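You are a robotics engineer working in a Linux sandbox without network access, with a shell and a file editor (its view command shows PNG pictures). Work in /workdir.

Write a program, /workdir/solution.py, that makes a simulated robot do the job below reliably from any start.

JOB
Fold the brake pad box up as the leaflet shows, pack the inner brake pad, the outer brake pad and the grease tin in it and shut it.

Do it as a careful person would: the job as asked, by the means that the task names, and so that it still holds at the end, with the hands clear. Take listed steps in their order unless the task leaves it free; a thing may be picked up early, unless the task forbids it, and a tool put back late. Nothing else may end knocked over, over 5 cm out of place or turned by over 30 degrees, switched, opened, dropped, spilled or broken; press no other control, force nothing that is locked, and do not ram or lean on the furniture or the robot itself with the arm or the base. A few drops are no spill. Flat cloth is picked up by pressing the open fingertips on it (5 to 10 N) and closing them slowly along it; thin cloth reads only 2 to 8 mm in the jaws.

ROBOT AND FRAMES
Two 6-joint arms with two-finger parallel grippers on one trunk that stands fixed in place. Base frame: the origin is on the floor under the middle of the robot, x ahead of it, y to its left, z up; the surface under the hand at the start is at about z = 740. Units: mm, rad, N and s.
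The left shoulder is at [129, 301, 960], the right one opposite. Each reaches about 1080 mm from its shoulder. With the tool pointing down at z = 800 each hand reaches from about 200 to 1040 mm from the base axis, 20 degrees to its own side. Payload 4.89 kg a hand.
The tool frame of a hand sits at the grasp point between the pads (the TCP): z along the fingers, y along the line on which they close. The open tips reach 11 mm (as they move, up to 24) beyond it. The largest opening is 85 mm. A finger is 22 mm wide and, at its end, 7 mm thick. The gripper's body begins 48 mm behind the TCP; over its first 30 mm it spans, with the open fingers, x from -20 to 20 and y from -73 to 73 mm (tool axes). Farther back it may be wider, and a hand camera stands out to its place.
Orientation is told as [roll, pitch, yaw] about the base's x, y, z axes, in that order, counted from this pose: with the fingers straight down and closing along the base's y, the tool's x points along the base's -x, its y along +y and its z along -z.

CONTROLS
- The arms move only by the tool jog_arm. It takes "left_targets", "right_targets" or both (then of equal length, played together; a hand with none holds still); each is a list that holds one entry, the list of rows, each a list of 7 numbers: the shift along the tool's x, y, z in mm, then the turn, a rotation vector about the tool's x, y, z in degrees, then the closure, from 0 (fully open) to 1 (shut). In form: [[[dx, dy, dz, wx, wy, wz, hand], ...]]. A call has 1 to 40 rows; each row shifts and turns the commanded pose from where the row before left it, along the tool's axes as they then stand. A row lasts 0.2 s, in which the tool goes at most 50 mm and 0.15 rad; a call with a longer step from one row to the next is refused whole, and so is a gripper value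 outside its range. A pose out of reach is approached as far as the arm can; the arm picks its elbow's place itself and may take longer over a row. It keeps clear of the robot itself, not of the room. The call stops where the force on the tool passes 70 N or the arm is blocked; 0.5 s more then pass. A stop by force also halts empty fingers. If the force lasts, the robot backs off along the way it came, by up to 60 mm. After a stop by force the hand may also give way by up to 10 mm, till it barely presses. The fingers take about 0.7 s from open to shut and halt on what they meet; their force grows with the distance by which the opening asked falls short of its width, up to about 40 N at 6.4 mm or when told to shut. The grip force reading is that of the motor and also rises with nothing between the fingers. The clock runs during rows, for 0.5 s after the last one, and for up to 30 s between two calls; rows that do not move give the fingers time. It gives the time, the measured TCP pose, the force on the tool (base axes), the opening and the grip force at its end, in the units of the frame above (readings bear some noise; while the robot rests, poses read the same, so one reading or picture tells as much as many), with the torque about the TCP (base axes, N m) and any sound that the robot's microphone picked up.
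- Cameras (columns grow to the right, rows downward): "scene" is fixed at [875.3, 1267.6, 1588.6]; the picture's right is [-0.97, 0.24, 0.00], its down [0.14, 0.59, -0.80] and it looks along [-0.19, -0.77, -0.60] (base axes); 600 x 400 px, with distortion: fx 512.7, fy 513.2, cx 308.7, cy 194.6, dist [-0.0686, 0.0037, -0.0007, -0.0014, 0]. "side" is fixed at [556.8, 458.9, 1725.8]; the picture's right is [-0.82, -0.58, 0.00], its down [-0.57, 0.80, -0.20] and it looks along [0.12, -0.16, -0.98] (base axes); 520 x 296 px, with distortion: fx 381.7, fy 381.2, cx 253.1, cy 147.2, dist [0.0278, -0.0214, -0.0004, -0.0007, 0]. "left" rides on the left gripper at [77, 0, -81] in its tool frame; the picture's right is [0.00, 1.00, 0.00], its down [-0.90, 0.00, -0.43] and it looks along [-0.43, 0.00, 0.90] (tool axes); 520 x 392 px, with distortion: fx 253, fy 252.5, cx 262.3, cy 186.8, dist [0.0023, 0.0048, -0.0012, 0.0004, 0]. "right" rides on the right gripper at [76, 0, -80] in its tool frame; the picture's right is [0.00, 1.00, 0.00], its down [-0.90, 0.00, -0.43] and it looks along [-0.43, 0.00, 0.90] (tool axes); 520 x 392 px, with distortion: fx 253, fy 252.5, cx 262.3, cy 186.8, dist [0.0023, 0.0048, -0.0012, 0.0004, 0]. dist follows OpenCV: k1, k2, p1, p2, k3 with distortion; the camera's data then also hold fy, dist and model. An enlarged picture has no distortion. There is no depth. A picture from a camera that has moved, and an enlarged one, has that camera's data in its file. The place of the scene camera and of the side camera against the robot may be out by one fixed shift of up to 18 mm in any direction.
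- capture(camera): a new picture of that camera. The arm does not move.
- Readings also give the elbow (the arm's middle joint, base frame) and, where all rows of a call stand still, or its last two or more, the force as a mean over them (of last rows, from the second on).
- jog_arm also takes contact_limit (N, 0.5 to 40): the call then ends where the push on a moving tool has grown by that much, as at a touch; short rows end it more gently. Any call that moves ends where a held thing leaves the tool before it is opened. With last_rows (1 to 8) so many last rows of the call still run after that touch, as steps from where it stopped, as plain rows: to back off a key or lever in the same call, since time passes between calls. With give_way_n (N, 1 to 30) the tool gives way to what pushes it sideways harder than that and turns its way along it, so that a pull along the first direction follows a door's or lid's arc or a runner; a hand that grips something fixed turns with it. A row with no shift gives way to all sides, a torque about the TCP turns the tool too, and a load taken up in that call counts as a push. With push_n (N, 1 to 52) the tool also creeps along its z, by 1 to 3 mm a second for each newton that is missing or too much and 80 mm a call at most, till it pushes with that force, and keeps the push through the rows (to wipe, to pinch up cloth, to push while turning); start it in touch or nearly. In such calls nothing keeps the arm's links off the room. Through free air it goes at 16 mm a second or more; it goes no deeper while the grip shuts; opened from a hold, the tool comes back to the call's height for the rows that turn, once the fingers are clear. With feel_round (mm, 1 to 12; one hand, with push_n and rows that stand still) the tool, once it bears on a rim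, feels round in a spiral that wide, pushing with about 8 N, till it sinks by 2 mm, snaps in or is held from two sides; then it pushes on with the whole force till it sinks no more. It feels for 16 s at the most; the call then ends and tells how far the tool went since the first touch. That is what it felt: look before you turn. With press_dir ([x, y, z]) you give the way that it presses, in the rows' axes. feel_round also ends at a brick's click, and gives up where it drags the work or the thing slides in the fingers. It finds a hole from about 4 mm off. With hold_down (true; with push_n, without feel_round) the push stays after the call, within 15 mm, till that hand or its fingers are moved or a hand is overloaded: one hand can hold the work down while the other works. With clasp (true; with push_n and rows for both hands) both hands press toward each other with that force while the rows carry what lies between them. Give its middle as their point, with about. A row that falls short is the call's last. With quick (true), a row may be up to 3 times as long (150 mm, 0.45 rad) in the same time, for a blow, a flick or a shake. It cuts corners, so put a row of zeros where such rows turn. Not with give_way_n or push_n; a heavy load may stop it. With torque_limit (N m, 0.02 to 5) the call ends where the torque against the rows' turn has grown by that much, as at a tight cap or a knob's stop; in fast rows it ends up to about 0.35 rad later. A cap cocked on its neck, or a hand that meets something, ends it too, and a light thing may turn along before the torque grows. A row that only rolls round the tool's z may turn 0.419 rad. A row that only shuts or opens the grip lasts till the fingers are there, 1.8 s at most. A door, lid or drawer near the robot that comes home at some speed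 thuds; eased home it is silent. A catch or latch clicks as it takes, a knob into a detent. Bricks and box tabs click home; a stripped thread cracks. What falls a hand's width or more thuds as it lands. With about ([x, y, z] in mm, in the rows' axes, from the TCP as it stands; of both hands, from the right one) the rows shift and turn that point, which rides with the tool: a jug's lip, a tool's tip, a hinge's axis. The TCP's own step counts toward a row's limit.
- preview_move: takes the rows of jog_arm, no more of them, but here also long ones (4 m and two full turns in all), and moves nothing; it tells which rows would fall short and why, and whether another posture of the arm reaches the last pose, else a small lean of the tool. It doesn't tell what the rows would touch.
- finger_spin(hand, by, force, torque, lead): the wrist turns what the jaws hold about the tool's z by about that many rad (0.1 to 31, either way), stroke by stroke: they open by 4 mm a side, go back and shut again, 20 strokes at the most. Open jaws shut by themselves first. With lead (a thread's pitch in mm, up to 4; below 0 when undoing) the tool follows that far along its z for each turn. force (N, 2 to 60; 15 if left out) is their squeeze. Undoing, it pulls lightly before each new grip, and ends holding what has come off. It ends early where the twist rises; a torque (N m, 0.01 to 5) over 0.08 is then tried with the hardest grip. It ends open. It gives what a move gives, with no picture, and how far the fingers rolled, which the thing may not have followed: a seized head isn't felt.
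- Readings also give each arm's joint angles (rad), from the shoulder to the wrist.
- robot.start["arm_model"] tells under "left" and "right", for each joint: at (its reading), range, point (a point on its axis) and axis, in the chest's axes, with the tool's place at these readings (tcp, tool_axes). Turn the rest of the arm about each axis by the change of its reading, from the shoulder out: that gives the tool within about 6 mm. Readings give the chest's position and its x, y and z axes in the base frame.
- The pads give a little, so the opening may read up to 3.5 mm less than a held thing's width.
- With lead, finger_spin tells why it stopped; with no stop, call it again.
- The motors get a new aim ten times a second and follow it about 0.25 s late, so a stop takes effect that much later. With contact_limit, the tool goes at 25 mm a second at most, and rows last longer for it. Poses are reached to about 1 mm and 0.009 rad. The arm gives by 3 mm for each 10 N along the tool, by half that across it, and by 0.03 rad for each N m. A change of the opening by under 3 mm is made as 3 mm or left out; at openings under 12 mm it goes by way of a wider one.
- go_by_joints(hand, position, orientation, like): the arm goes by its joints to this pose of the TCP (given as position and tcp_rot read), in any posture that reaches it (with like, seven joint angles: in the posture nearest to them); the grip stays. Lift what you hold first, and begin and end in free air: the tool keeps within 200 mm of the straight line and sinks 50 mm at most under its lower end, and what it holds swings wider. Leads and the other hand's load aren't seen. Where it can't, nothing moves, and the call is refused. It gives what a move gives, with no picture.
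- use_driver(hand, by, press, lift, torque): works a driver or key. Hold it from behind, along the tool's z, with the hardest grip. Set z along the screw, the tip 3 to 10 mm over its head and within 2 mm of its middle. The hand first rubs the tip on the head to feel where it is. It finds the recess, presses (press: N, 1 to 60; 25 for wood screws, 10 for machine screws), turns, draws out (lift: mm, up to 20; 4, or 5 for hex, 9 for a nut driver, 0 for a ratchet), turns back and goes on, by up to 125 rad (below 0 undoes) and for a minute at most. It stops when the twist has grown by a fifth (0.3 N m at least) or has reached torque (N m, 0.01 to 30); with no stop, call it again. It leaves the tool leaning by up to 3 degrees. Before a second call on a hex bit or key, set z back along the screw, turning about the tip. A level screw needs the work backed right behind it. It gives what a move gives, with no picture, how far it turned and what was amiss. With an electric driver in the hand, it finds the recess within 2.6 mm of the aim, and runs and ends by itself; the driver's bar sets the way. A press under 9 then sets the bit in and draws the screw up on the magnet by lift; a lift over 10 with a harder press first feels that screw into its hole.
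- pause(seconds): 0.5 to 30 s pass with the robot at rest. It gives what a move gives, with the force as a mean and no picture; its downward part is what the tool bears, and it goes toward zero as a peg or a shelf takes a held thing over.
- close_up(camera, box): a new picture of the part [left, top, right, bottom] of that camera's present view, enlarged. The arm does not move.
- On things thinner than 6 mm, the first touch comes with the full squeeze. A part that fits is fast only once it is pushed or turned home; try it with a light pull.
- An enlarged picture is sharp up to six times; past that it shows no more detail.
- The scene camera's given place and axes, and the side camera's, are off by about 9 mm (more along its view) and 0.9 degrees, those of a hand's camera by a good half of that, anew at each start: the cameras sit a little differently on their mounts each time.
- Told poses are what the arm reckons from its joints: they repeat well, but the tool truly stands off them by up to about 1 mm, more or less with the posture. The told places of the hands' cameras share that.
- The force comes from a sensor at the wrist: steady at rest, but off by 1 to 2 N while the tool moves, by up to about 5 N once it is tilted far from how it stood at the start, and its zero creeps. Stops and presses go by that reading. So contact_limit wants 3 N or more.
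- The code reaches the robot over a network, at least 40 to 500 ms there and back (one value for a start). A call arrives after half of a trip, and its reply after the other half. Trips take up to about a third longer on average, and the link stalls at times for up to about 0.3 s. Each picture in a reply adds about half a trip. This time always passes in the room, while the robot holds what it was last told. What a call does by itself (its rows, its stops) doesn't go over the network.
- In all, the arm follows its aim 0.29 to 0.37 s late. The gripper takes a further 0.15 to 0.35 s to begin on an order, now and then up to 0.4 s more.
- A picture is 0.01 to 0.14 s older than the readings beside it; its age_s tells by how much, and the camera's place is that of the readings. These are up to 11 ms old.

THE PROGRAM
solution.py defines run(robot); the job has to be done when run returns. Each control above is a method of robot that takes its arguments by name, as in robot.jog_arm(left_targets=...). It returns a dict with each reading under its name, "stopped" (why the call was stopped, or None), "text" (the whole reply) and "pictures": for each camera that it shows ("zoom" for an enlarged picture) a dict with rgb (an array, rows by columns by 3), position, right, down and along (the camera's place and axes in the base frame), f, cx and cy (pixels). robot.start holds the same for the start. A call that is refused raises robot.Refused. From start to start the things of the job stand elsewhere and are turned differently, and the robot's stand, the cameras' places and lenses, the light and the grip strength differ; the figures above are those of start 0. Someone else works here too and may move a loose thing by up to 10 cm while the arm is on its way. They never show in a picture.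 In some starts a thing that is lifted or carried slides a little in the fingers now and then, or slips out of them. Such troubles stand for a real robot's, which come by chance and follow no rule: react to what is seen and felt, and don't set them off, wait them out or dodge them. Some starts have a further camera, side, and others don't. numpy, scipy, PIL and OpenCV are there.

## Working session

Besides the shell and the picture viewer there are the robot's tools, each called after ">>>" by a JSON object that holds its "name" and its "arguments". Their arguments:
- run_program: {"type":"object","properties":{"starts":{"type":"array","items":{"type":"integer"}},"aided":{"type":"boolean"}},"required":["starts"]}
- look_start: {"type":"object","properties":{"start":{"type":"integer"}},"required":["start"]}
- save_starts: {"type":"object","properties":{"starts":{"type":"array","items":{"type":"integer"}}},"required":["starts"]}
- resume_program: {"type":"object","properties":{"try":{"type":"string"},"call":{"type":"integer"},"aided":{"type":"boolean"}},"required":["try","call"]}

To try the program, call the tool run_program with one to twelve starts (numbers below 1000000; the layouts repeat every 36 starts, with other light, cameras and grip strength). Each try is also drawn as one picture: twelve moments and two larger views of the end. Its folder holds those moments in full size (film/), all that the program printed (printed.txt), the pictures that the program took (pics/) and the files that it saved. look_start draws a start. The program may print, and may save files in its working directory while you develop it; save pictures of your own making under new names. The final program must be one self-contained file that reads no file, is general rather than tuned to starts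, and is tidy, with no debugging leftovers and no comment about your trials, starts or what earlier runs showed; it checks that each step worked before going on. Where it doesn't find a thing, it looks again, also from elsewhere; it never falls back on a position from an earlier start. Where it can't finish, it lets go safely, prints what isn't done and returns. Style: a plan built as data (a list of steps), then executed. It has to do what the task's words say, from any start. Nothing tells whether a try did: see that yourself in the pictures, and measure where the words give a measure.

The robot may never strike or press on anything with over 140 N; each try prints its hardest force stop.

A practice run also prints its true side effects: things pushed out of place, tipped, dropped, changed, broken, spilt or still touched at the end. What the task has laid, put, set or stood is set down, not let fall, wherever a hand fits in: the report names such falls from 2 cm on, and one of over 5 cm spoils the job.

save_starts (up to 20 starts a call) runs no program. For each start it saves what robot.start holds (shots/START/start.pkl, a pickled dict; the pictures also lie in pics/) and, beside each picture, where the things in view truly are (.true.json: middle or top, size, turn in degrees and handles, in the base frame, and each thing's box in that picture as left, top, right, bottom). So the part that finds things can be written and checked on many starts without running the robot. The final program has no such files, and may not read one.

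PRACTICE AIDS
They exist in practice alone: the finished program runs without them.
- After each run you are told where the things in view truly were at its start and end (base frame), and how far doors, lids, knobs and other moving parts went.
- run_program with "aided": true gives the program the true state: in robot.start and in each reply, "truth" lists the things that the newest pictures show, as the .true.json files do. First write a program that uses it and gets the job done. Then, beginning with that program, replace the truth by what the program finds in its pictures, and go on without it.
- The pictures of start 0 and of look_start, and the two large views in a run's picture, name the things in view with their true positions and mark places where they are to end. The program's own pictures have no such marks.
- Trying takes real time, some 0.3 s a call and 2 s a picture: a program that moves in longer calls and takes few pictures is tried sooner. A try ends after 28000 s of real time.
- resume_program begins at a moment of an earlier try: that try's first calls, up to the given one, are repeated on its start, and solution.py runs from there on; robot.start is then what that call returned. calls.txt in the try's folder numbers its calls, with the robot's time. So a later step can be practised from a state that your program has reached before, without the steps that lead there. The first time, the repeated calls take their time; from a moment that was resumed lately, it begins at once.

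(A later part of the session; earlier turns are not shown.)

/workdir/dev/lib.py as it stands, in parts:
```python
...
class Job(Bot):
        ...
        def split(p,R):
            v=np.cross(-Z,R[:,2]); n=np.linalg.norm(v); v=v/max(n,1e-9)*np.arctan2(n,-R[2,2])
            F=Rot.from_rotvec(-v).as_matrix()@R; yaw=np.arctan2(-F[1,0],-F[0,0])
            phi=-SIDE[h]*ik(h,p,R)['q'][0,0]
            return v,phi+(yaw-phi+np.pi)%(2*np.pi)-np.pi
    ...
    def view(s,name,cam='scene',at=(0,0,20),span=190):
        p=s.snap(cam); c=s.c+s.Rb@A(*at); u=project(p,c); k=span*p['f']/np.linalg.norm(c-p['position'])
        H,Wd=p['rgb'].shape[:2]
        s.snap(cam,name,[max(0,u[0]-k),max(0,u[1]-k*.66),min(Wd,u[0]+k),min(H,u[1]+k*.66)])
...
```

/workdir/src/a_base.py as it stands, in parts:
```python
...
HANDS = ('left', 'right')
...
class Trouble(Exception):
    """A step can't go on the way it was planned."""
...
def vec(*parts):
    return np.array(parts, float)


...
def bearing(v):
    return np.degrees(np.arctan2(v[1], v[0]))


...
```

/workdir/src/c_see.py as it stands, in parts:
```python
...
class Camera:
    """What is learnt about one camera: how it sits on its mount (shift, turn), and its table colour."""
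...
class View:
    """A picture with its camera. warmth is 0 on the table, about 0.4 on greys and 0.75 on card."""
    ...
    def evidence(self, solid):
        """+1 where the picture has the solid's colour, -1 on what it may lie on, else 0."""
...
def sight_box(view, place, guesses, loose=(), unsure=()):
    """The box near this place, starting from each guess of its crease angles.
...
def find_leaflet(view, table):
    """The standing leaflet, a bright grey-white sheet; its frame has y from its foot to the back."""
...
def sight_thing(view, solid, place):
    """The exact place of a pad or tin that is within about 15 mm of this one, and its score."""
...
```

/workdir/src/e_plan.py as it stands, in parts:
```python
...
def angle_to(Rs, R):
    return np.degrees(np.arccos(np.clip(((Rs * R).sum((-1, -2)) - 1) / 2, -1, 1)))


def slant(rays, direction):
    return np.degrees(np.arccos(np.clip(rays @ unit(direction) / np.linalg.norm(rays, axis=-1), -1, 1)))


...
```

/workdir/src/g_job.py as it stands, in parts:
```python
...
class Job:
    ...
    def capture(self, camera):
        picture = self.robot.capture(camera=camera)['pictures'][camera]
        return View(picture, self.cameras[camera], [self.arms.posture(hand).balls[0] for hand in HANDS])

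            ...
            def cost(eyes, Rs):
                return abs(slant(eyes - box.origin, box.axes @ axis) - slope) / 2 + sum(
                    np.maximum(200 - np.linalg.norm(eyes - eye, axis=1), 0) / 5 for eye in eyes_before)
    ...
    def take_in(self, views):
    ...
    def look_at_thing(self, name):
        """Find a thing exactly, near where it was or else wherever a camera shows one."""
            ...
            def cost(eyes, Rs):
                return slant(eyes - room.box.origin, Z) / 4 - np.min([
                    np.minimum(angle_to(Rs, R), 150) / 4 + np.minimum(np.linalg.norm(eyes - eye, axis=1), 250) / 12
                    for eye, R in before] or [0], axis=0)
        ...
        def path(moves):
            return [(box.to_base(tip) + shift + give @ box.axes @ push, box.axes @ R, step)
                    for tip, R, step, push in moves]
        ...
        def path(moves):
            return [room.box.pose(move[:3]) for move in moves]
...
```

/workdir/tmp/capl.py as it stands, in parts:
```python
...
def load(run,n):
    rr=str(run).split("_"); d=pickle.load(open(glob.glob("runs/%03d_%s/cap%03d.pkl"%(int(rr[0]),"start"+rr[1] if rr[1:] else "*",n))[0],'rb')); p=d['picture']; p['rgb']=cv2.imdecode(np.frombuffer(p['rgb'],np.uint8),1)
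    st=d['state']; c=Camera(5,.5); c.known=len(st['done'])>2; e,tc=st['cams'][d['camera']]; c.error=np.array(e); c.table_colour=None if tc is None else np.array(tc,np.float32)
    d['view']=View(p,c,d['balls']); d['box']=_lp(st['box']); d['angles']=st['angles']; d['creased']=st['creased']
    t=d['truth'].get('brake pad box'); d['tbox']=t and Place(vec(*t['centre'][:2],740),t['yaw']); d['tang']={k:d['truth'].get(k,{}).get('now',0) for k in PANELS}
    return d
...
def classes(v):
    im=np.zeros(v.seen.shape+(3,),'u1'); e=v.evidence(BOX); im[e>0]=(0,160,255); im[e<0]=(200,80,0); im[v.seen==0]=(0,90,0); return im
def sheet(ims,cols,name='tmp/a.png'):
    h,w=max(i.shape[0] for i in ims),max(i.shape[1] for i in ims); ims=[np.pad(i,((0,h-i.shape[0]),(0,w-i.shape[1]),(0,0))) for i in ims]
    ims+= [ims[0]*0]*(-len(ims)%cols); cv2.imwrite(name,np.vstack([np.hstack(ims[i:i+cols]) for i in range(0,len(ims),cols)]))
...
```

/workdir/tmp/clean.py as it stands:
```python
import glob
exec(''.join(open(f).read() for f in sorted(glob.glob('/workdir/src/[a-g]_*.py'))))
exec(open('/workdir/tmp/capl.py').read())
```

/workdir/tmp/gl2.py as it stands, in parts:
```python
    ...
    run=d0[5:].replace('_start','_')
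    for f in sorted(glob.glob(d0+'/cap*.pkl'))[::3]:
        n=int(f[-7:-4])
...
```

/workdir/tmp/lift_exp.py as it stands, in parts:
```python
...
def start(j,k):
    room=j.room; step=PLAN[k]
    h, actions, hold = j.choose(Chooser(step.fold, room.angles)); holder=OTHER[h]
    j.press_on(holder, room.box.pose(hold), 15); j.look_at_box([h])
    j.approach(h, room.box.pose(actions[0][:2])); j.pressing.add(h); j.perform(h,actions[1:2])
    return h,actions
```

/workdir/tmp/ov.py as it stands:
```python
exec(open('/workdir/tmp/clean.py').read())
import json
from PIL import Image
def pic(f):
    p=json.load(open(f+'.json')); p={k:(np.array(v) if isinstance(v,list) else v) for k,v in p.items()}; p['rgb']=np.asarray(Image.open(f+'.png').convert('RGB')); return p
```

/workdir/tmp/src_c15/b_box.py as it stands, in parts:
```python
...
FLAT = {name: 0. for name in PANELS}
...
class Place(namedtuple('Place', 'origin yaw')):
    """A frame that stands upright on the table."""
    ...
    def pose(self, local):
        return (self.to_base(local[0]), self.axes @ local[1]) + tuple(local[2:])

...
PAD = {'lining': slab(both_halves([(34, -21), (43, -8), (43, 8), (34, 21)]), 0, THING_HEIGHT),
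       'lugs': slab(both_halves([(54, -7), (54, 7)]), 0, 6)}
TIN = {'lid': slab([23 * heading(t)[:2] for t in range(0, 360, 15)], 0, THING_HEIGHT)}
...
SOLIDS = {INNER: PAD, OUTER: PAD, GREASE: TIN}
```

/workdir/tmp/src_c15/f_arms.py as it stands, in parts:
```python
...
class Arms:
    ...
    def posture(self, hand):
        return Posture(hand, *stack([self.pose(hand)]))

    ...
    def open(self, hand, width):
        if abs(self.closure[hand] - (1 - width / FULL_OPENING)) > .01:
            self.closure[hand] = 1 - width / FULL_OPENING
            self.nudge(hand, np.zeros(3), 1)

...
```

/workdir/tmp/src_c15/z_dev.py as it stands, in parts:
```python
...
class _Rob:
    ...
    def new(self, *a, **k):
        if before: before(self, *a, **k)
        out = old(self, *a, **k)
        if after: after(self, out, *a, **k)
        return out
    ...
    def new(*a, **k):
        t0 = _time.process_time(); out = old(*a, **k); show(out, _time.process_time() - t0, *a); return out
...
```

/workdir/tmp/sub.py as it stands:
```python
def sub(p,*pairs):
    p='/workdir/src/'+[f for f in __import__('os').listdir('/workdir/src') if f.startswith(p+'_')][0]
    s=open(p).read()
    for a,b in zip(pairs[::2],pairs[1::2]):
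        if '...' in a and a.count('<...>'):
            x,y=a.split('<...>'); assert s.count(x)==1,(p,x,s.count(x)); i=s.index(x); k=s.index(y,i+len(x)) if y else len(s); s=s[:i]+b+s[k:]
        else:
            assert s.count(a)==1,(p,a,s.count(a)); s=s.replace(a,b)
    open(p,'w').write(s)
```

View /workdir/tmp/a.png

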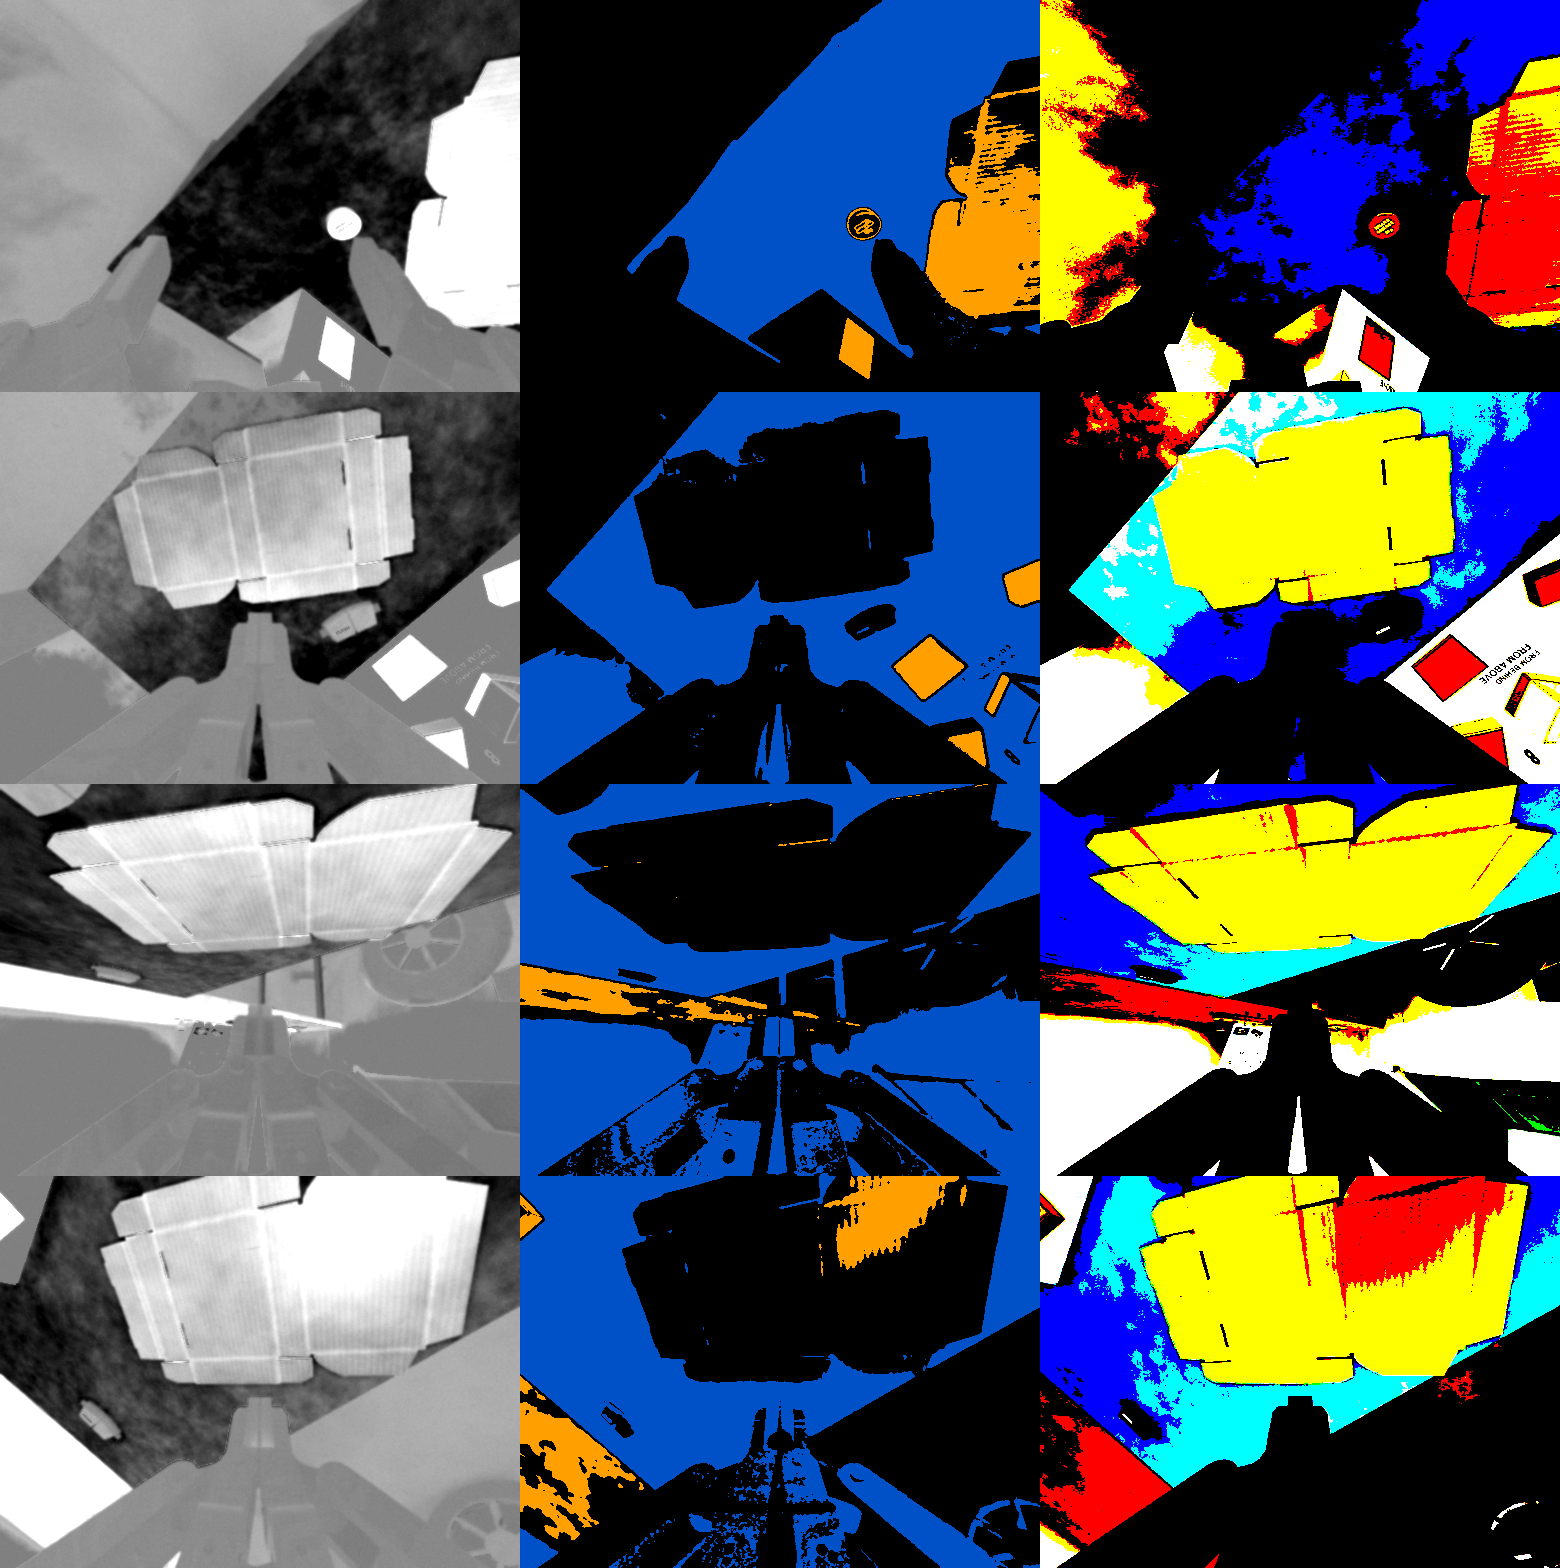

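```bash
cd /workdir/tmp; python - <<'E'
from sub import sub
sub('c', """        cool = cv2.blur(log[..., 0] - log[..., 2], (5, 5))
        shown = (self.seen > 0) & (log[..., 1] > np.percentile(log[..., 1], 75) - 1)
""", """        redness, washed = log[..., 0] - log[..., 2], cv2.blur((picture['rgb'].max(2) > 250).astype(np.float32), (3, 3))
        cool = cv2.blur(redness, (5, 5))
        shown = (self.seen > 0) & (washed < .5) & (log[..., 1] > np.percentile(log[..., 1], 75) - 1)
""", """        self.warmth = log[..., 0] - log[..., 2]
""", """        self.warmth = warmth = log[..., 0] - log[..., 2]
        if washed.mean() > .15:     # an overexposed picture keeps only a trace of each colour
            self.warmth = np.clip(warmth + 4 * washed * redness, np.minimum(warmth, 0), np.maximum(warmth, .75))
""")
E
cd ..; cat tmp/ov.py - > tmp/ov2.py <<'E'
c=Camera(5,.5); ims=[]
for f in ('002','017','020','022','053','056','058','083'):
    p=pic(f'runs/108_start206/pics/{f}_right'); v=View(p,c,[]); print(f,np.exp(c.table_colour)-4)
    s=sight_box(v,Place(vec(746,282,740),99),[FLAT]); print(s.place,s.share)
    im=classes(v); im[v.evidence(PAD)>0]=(255,255,255); im[v.evidence(TIN)>0]=(0,0,255); ims+=[im]
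sheet(ims,3)
E
python tmp/ov2.py
```

```text
002 [188.1 215.9 240.8]
Place(origin=array([748.3, 278.8, 740. ]), yaw=np.float64(98.98936718532589)) 0.8421052631578947
017 [184.4 210.  236.6]
Place(origin=array([747.1, 280.4, 740. ]), yaw=np.float64(98.87634970454808)) 0.7647058823529411
020 [181.3 204.6 228.7]
Place(origin=array([744.2, 284.3, 740. ]), yaw=np.float64(99.02257974055621)) 0.9625668449197861
022 [187.4 211.9 235. ]
Place(origin=array([745. , 282.8, 740. ]), yaw=np.float64(99.06287628423314)) 0.9810126582278481
053 [182.4 209.6 235. ]
Place(origin=array([746.8, 280. , 740. ]), yaw=np.float64(98.94583320074359)) 1.0
056 [182.5 203.9 225.4]
Place(origin=array([744. , 284.4, 740. ]), yaw=np.float64(99.03842015533652)) 0.7925531914893617
058 [188.3 212.7 238.1]
Place(origin=array([745.3, 283. , 740. ]), yaw=np.float64(99.0611339725317)) 1.0
083 [184.4 210.4 237.2]
Place(origin=array([747.5, 280.2, 740. ]), yaw=np.float64(98.88318882502703)) 0.7883597883597884
```

View /workdir/tmp/a.png

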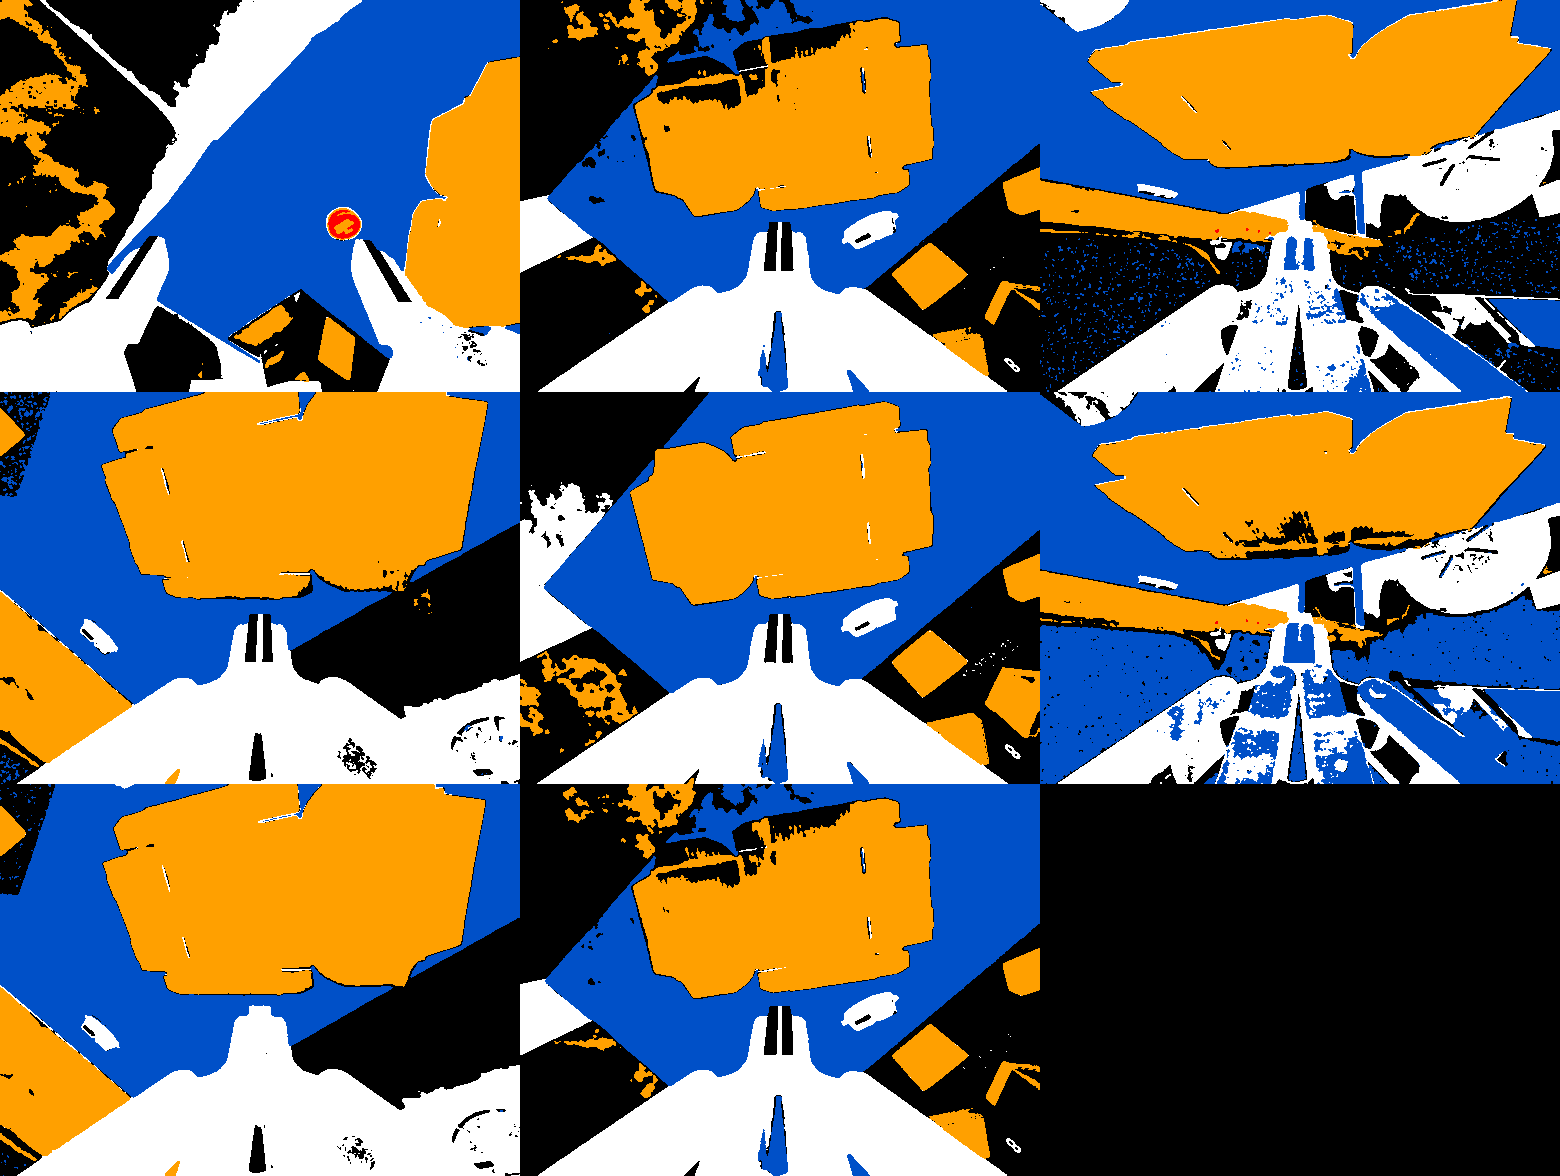

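```bash
cd /workdir; cat > tmp/ov3.py <<'E'
import sys,glob
G=sys.argv[1]; BR=float(sys.argv[2])
src=''.join(open(f).read() for f in sorted(glob.glob('/workdir/src/[a-g]_*.py')))
import re
src=re.sub(r'warmth \+ \d+ \* washed',f'warmth + {G} * washed',src); exec(src); exec(open('/workdir/tmp/capl.py').read())
import os
cache='tmp/ov_base.pkl'; base=pickle.load(open(cache,'rb')) if os.path.exists(cache) else {}
out=[]; th=[]
for run in sys.argv[3:]:
    rr=run.split('_'); d0=f'runs/{rr[0]}_start{rr[1]}'; cams={}; gain={}
    for f in sorted(glob.glob(d0+'/cap*.pkl')):
        n=int(f[-7:-4])
        try: d=load(run,n)
        except Exception: continue
        if d['camera'] not in HANDS or d['picture']['f']>300: continue
        v=d['view']; c=cams.setdefault(d['camera'],Camera(5,.5)); c.error=v.camera.error; c.known=v.camera.known
        g=gain.setdefault(d['camera'],BR*1.0/np.exp(v.camera.table_colour[1]) if len(d['state']['done'])>=0 else 1)
        p=dict(d['picture']); p['rgb']=np.clip(p['rgb']*g,0,255).astype('u1'); w=View(p,c,d['balls'])
        if d['box'] is None or not c.known: continue
        if (run,n) not in base:
            a=sight_box(v,d['box'],[d['angles']],d['creased']); base[run,n]=(a.place.origin,a.place.yaw,a.share)
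        o,y,s=base[run,n]
        if s>.9:
            b=sight_box(w,d['box'],[d['angles']],d['creased'])
            out.append((b.share,np.linalg.norm(b.place.origin-o),abs(b.place.yaw-y),run,n))
        for name in SOLIDS:
            t=d['truth'].get(name)
            if t and np.linalg.norm(v.position-t['centre'])<300:
                pl=Place(vec(*t['centre'][:2],t['centre'][2]-9),t['yaw']); pa,sa=sight_thing(v,SOLIDS[name],pl)
                if sa>.7: pb,sb=sight_thing(w,SOLIDS[name],pl); th.append((round(sb,2),round(np.linalg.norm(pa.origin-pb.origin),1),name[:5],run,n))
pickle.dump(base,open(cache,'wb'))
S=np.array([o[:3] for o in out]); print(G,BR,len(S),'share>.85: %.2f  >.75: %.2f'%((S[:,0]>.85).mean(),(S[:,0]>.75).mean()),'err pct',np.percentile(S[S[:,0]>.75,1],[50,90,100]), 'things',len(th),sorted(th)[:4], max(t[1] for t in th))
E
export OMP_NUM_THREADS=1; time python tmp/ov3.py 4 245 107_84 107_85 107_86; (python tmp/ov3.py 8 245 107_84 107_85 107_86 & python tmp/ov3.py 14 245 107_84 107_85 107_86; wait)
```

```text
4 245.0 109 share>.85: 0.93  >.75: 0.97 err pct [0.3 0.7 1.3] things 12 [(0.31, np.float64(2.2), 'greas', '107_86', 452), (0.39, np.float64(2.2), 'greas', '107_84', 449), (0.49, np.float64(1.0), 'inner', '107_86', 410), (0.5, np.float64(3.2), 'greas', '107_85', 469)] 3.2
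8 245.0 109 share>.85: 0.95  >.75: 0.97 err pct [0.3 0.7 1. ] things 12 [(0.29, np.float64(1.0), 'greas', '107_86', 452), (0.4, np.float64(2.2), 'greas', '107_84', 449), (0.49, np.float64(1.0), 'inner', '107_86', 410), (0.5, np.float64(3.2), 'greas', '107_85', 469)] 3.2
14 245.0 109 share>.85: 0.97  >.75: 0.99 err pct [0.4 0.8 1. ] things 12 [(0.28, np.float64(1.0), 'greas', '107_86', 452), (0.42, np.float64(1.4), 'greas', '107_84', 449), (0.49, np.float64(1.0), 'inner', '107_86', 410), (0.5, np.float64(3.2), 'greas', '107_85', 469)] 3.2
real	0m44.792s
user	0m44.622s
sys	0m0.132s
```

```bash
cd /workdir; sed -i 's/warmth + 4 \* washed/warmth + 12 * washed/' src/c_see.py; cat > tmp/ov4.py <<'E'
exec(open('/workdir/tmp/clean.py').read())
ims=[]
for run,n,S in (('107_86',452,TIN),('107_84',449,TIN),('107_86',410,PAD)):
    d=load(run,n); v=d['view']; g=245/np.exp(v.camera.table_colour[1]); c=Camera(5,.5); c.error=v.camera.error
    p=dict(d['picture']); p['rgb']=np.clip(p['rgb']*g,0,255).astype('u1'); w=View(p,c,d['balls']); print(g,np.exp(c.table_colour),np.exp(v.camera.table_colour))
    e=w.evidence(S); ims+=[v.picture['rgb'][...,::-1],p['rgb'][...,::-1],np.dstack([(e*127+128).astype('u1')]*3)]
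sheet(ims,3)
E
python tmp/ov4.py
```

```text
2.1904898 [185.  211.2 236.7] [ 95.9 111.8 128.4]
2.1303473 [171.3 195.4 221.5] [101.  115.  129.7]
1.9108707 [177.4 210.1 241.3] [108.8 128.2 148.1]
```

View /workdir/tmp/a.png

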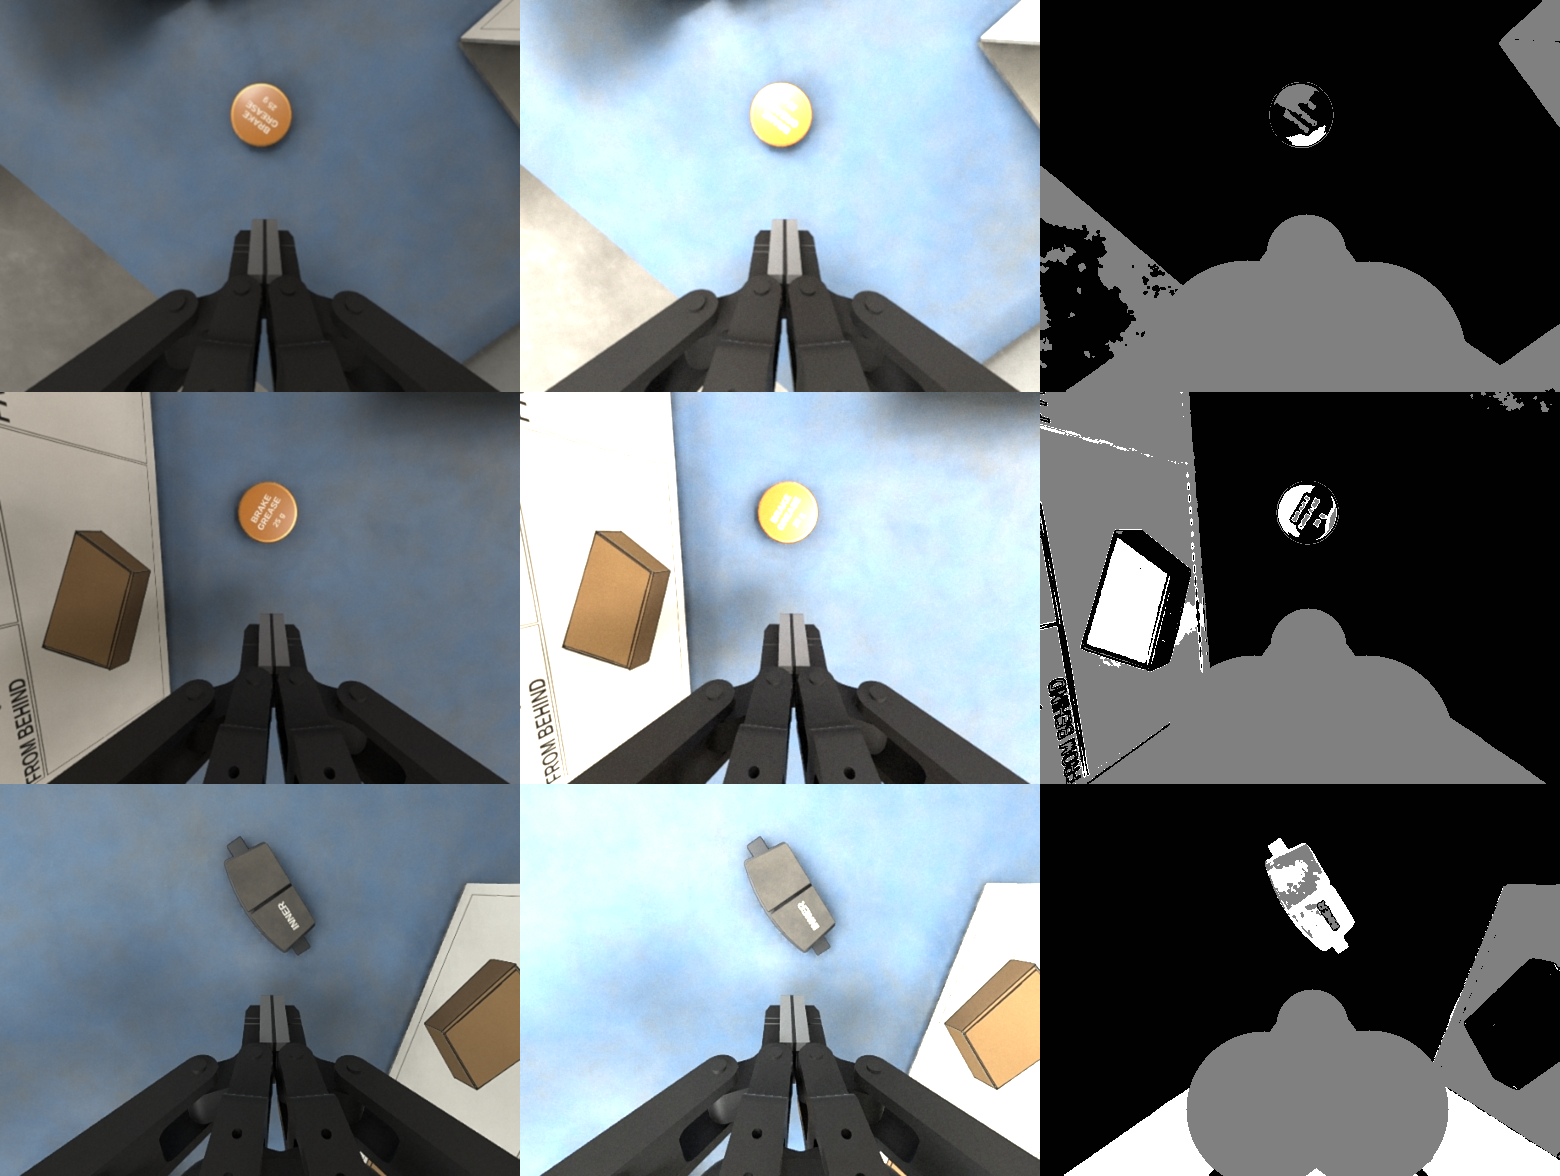

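```bash
cd /workdir/tmp; python - <<'E'
from sub import sub
sub('c', '''    """What is learnt about one camera: how it sits on its mount (shift, turn), and its table colour."""
''', '''    """What is learnt about one camera: how it sits on its mount (shift, turn), its table colour and exposure."""
''', """        self.table_colour, self.known = None, False
""", """        self.table_colour, self.overexposed, self.known = None, 0, False
""", """        if washed.mean() > .15:     # an overexposed picture keeps only a trace of each colour
""", """        camera.overexposed = washed.mean()
        if camera.overexposed > .15:    # washed-out parts keep only a trace of their colour
""")
sub('g', """                turn = angle_to(Rs, self.arms.pose(hand)[1])
                return turn / 20 + (cost(eyes, Rs) if cost else slant(eyes - middle, Z) / 2)
""", """                return (angle_to(Rs, self.arms.pose(hand)[1]) / 20 + 100 * self.cameras[hand].overexposed
                        + (cost(eyes, Rs) if cost else slant(eyes - middle, Z) / 2))
""", """        if sight_thing(self.capture(watcher), SOLIDS[name], Place(low, bearing(R[:, 0])))[1] < .4:
            raise Trouble(f"the {name} isn't seen in its place in the box")
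""", """        if sight_thing(self.capture(watcher), SOLIDS[name], room.things[name])[1] < .4:
            self.look_at_thing(name)
            if np.linalg.norm(room.things[name].origin - low) > 10:
                raise Trouble(f"the {name} isn't in its place in the box")
""")
E
cd ..; cat > tmp/ov5.py <<'E'
exec(open('/workdir/tmp/clean.py').read())
sys.path.insert(0,'tmp'); from lay import L
S={**pickle.load(open('tmp/scene0.pkl','rb')),**pickle.load(open('tmp/scene1.pkl','rb'))}
class R:
    def __init__(s,st): s.start=st
which=sys.argv[1]
for n in range(int(sys.argv[2]),36,int(sys.argv[3])):
    st=pickle.load(open(f'shots/{n}/start.pkl','rb')); j=Job(R(st)); balls=[j.arms.posture(h).balls[0] for h in HANDS]; views={}
    for c,p in st['pictures'].items():
        if c==which:
            g=245/np.exp(View(p,Camera(1,1),balls).camera.table_colour[1]); p=dict(p,rgb=np.clip(p['rgb']*g,0,255).astype('u1'))
        views[c]=View(p,j.cameras[c],balls)
    ok=j.take_in(views); r=j.room; b,tb,_,lf=S[n]
    if not ok: print(n,'no'); continue
    e=lambda p,q,m=360:'%.0f/%.0f'%(np.linalg.norm((p.origin-q[0])[:2]),(p.yaw-q[1]+m/2)%m-m/2)
    T=[np.array(L[n][k]['centre'][:2]) for k in SOLIDS]
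    print(n,'box',e(r.box,b),'table',e(r.table,tb,180),'leaf',e(r.leaflet,lf),'things',[int(min(np.linalg.norm(p.origin[:2]-t) for p in r.things.values())) for t in T],flush=True)
E
export OMP_NUM_THREADS=1; (python tmp/ov5.py scene 0 3 > tmp/o0.txt 2>&1 & python tmp/ov5.py side 1 3 > tmp/o1.txt 2>&1; wait); cat tmp/o0.txt; echo; cat tmp/o1.txt; (python tmp/ov5.py left 0 3 > tmp/o0.txt 2>&1 & python tmp/ov5.py right 2 3 > tmp/o1.txt 2>&1; wait); echo;  cat tmp/o0.txt; echo; cat tmp/o1.txt
```

```text
0 box 7/-0 table 14/-0 leaf 25/2 things [14, 21, 5]
3 box 1/0 table 5/0 leaf 6/-2 things [9, 10, 4]
6 box 10/0 table 2/-0 leaf 11/2 things [7, 5, 10]
9 box 7/-1 table 7/0 leaf 5/-0 things [8, 5, 5]
12 box 6/-1 table 2/-0 leaf 11/-0 things [6, 14, 10]
15 box 2/-0 table 2/0 leaf 14/2 things [2, 3, 1]
18 box 1/0 table 6/0 leaf 4/1 things [3, 5, 8]
21 box 1/0 table 5/-1 leaf 7/-1 things [0, 4, 4]
24 box 0/0 table 6/0 leaf 206/10 things [9, 6, 4]
27 box 1/0 table 1/0 leaf 1/0 things [4, 8, 4]
30 box 11/-0 table 8/0 leaf 10/2 things [12, 10, 8]
33 box 2/-0 table 11/1 leaf 6/0 things [3, 7, 4]

1 box 0/-0 table 0/0 leaf 5/-1 things [1, 0, 0]
4 box 0/0 table 0/0 leaf 2/0 things [6, 6, 4]
7 box 1/-0 table 1/0 leaf 3/0 things [10, 4, 3]
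10 box 1/-1 table 6/-1 leaf 8/0 things [5, 2, 4]
13 box 1/-0 table 8/0 leaf 8/1 things [11, 15, 20]
16 box 12/-0 table 6/0 leaf 6/2 things [10, 9, 9]
19 box 7/0 table 6/-1 leaf 6/-1 things [12, 8, 11]
22 box 0/0 table 4/-0 leaf 2/0 things [0, 3, 5]
25 box 11/0 table 4/0 leaf 3/2 things [7, 12, 11]
28 box 10/-0 table 3/-0 leaf 10/-0 things [14, 10, 9]
31 box 10/-1 table 8/-0 leaf 7/-2 things [23, 15, 9]
34 box 2/0 table 2/0 leaf 9/-0 things [3, 3, 4]

0 box 12/0 table 16/-1 leaf 24/0 things [16, 20, 19]
3 box 1/0 table 5/1 leaf 4/0 things [11, 11, 5]
6 box 10/0 table 2/0 leaf 2/-1 things [7, 8, 8]
9 box 7/-1 table 11/1 leaf 7/0 things [10, 5, 2]
12 box 6/-1 table 2/0 leaf 12/0 things [3, 14, 10]
15 box 3/-0 table 1/0 leaf 3/0 things [1, 2, 1]
18 box 1/0 table 4/0 leaf 3/-1 things [3, 4, 5]
21 box 2/0 table 9/0 leaf 9/0 things [1, 3, 2]
24 box 1/-0 table 7/-0 leaf 16/-0 things [9, 9, 13]
27 box 2/0 table 5/0 leaf 4/-1 things [4, 4, 2]
30 box 11/-0 table 8/0 leaf 18/0 things [9, 7, 10]
33 box 0/-0 table 14/1 leaf 8/0 things [7, 9, 8]

2 box 5/0 table 9/-0 leaf 6/-2 things [6, 10, 8]
5 box 4/-0 table 8/-1 leaf 14/0 things [9, 10, 9]
8 box 2/-0 table 7/-2 leaf 22/-4 things [8, 10, 9]
11 box 10/-0 table 12/0 leaf 23/0 things [9, 10, 12]
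14 box 0/-0 table 0/0 leaf 0/0 things [4, 8, 12]
17 box 12/1 table 4/0 leaf 11/0 things [9, 0, 3]
20 box 4/-0 table 4/0 leaf 2/0 things [4, 6, 4]
23 box 0/0 table 4/0 leaf 4/0 things [8, 6, 7]
26 box 3/1 table 7/1 leaf 17/0 things [2, 2, 1]
29 box 3/-0 table 3/0 leaf 7/0 things [4, 6, 2]
32 box 3/0 table 2/0 leaf 2/-0 things [5, 3, 4]
35 box 9/-1 table 6/-1 leaf 8/-1 things [13, 11, 10]
```

```bash
cd /workdir; cat > tmp/ov6.py <<'E'
exec(open('/workdir/tmp/clean.py').read())
S={**pickle.load(open('tmp/scene0.pkl','rb')),**pickle.load(open('tmp/scene1.pkl','rb'))}
class R:
    def __init__(s,st): s.start=st
for n in range(int(sys.argv[1]),36,2):
    st=pickle.load(open(f'shots/{n}/start.pkl','rb')); j=Job(R(st)); balls=[j.arms.posture(h).balls[0] for h in HANDS]
    views={c:View(p,j.cameras[c],balls) for c,p in st['pictures'].items()}
    j.take_in(views); r=j.room; b,tb,_,lf=S[n]
    p=st['pictures']['scene']; g=245/np.exp(j.cameras['scene'].table_colour[1]); c=Camera(1,1); c.error=j.cameras['scene'].error
    w=View(dict(p,rgb=np.clip(p['rgb']*g,0,255).astype('u1')),c,balls)
    e=lambda p,q,m=360:'%.0f/%.0f'%(np.linalg.norm((p.origin-q[0])[:2]),(p.yaw-q[1]+m/2)%m-m/2)
    o=[]
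    for v in (views['scene'],views['side'],w):
        l,s=find_leaflet(v,r.table); o.append(f'{e(l,lf):>9} {s:.2f}')
    print(n,*o,flush=True)
E
export OMP_NUM_THREADS=1; (python tmp/ov6.py 0 > tmp/o0.txt 2>&1 & python tmp/ov6.py 1 > tmp/o1.txt 2>&1; wait); cat tmp/o0.txt tmp/o1.txt | sort -n
```

```text
0      20/0 0.27      20/2 0.18      28/1 0.22
1      5/-1 0.24      18/4 0.25       0/0 0.21
2      6/-2 0.26      17/2 0.23       8/0 0.19
3       2/0 0.25       5/1 0.22       7/0 0.14
4       2/0 0.26      4/-2 0.23     10/-0 0.14
5      13/0 0.21      18/3 0.24    332/-2 0.07
6       2/0 0.28      18/2 0.22       5/0 0.21
7       3/0 0.17      3/-0 0.23       9/2 0.13
8     14/-1 0.24     21/-2 0.23      9/-1 0.17
9      2/-0 0.25      18/2 0.24      7/-0 0.21
10       8/0 0.25      15/1 0.24      15/0 0.22
11     13/-0 0.26      23/2 0.21      13/0 0.23
12      22/0 0.24      4/-1 0.24      15/1 0.19
13       8/1 0.25      18/4 0.25      10/1 0.20
14       0/0 0.15       6/2 0.22      4/-0 0.12
15       4/0 0.26      10/0 0.25       6/1 0.23
16       6/2 0.16      11/2 0.24       7/2 0.11
17      11/0 0.26      14/2 0.21   495/-92 0.05
18      3/-1 0.27      16/2 0.21       3/0 0.20
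19      6/-1 0.26      3/-2 0.20      13/2 0.18
20       2/0 0.28       8/0 0.18       2/0 0.17
21     15/-2 0.27      3/-0 0.18      9/-0 0.14
22       2/0 0.28      14/2 0.23       8/1 0.24
23       4/0 0.23       4/1 0.18      8/-1 0.23
24      14/0 0.26      7/-2 0.17    220/10 0.11
25       3/2 0.28       6/4 0.20       1/4 0.20
26      17/1 0.21       2/3 0.25      15/1 0.12
27       1/0 0.26       9/1 0.21      2/-1 0.20
28     10/-0 0.23      7/-2 0.23      5/-0 0.16
29       5/0 0.14       6/0 0.19      4/-1 0.13
30      18/0 0.28       9/0 0.25      12/0 0.20
31      7/-2 0.26     14/-2 0.29     11/-2 0.17
32       3/0 0.25      14/4 0.25       1/1 0.21
33      13/0 0.18      11/6 0.21       6/0 0.13
34      9/-0 0.26      14/0 0.19      67/8 0.11
35      8/-1 0.21      21/2 0.24      21/1 0.14
```

```bash
cd /workdir/tmp; python - <<'E'
from sub import sub
sub('c', """        self.table_colour, self.overexposed, self.known = None, 0, False
""", """        self.table_colour, self.overexposed, self.known = None, False, False
""", """        camera.overexposed = washed.mean()
        if camera.overexposed > .15:    # washed-out parts keep only a trace of their colour
""", """        camera.overexposed = washed.mean() > .15
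        if camera.overexposed:      # washed-out parts keep only a trace of their colour
""")
sub('g', "100 * self.cameras[hand].overexposed", "60 * self.cameras[hand].overexposed",
"""        leaflet, leaflet_score = find_leaflet(views['scene'], table)
""", """        clearest = min([views['scene']] + fixed, key=lambda view: view.camera.overexposed)
        leaflet, leaflet_score = find_leaflet(clearest, table)
""")
E
cd ..; python tmp/ov5.py scene 24 10; sed -n 1,40p src/z_dev.py | head -60; python - <<'E'
from PIL import Image
fs=['526_right','534_right','568_right','576_right','579_left','600_left']
ims=[Image.open(f'/workdir/runs/108_start201/pics/{f}.png') for f in fs]
W,H=ims[0].size
o=Image.new('RGB',(3*W,2*H))
for i,m in enumerate(ims): o.paste(m,((i%3)*W,(i//3)*H))
o.save('/workdir/tmp/v.png')
E
```

```text
24 box 0/0 table 6/0 leaf 6/-2 things [9, 6, 4]
34 box 2/0 table 2/0 leaf 14/0 things [3, 2, 2]


# ================================================================ DEV HOOK
import pickle as _pk, time as _time, traceback as _tb, base64 as _b64
np.set_printoptions(suppress=True, precision=1, linewidth=200)
_RESUME = None
_STOP = None
#@@
_N = {'left lid wing': 'left wing', 'right lid wing': 'right wing', 'lid flap': 'flap'}
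class _Rob:
    def __init__(s, robot):
        s.r = robot; s.start = robot.start; s.Refused = robot.Refused; s.n = 0; s.t = robot.start['t']; s.truth = {}; s.f = open('log.txt', 'w'); s.caps = 0
        s.note(robot.start)
    def log(s, *a): print(f'[{s.n} {s.t:.0f}]', *a, file=s.f, flush=True)
    def note(s, r):
        s.t = r.get('t', s.t); s.fresh = set()
        for t in r.get('truth') or []:
            k = t['name'].replace('brake pad box ', ''); k = _N.get(k, k); s.truth[k] = t; s.fresh.add(k)
        for l in r.get('text', '').split('\n'):
            if 'sound' in l.lower() or 'heard' in l.lower(): s.log('SOUND', l)
    def __getattr__(s, name):
        def call(**kw):
            try: r = getattr(s.r, name)(**kw)
            except s.Refused as e: s.n += 1; s.log('REFUSED', e); raise
            s.n += 1; s.note(r); return r
        return call
def _pl(p): return None if p is None else (p.origin.tolist(), float(p.yaw))
def _lp(p): return None if p is None else Place(np.array(p[0]), p[1])
def _state(j):
    r = j.room
    return dict(box=_pl(r.box), table=_pl(r.table), leaflet=_pl(r.leaflet), angles={k: float(v) for k, v in r.angles.items()}, things={k: _pl(v) for k, v in r.things.items()},
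                cams={k: (c.error.tolist(), None if c.table_colour is None else c.table_colour.tolist()) for k, c in j.cameras.items()}, creased=list(j.creased), named=j.named, packed=list(j.packed), done=list(j.done),
                aim={h: (j.arms.aim[h][0].tolist(), j.arms.aim[h][1].tolist()) for h in HANDS}, closure={h: float(v) for h, v in j.arms.closure.items()}, zero={h: v.tolist() for h, v in j.arms.zero.items()}, n=j.robot.n)
def _load(j, d):
    r = j.room; r.box, r.table, r.leaflet = _lp(d['box']), _lp(d['table']), _lp(d['leaflet']); r.angles = d['angles']; r.things = {k: _lp(v) for k, v in d['things'].items()}
    j.cameras = {}
    for k, (e, c) in d['cams'].items():
        j.cameras[k] = Camera(5, .5) if k in HANDS else Camera(12, .9); j.cameras[k].error = np.array(e); j.cameras[k].table_colour = None if c is None else np.array(c, np.float32)
    for h in HANDS: j.cameras[h].known = len(d['done']) > 2
    j.creased, j.named, j.packed, j.done = d['creased'], bool(d['named']), d['packed'], d['done']
```

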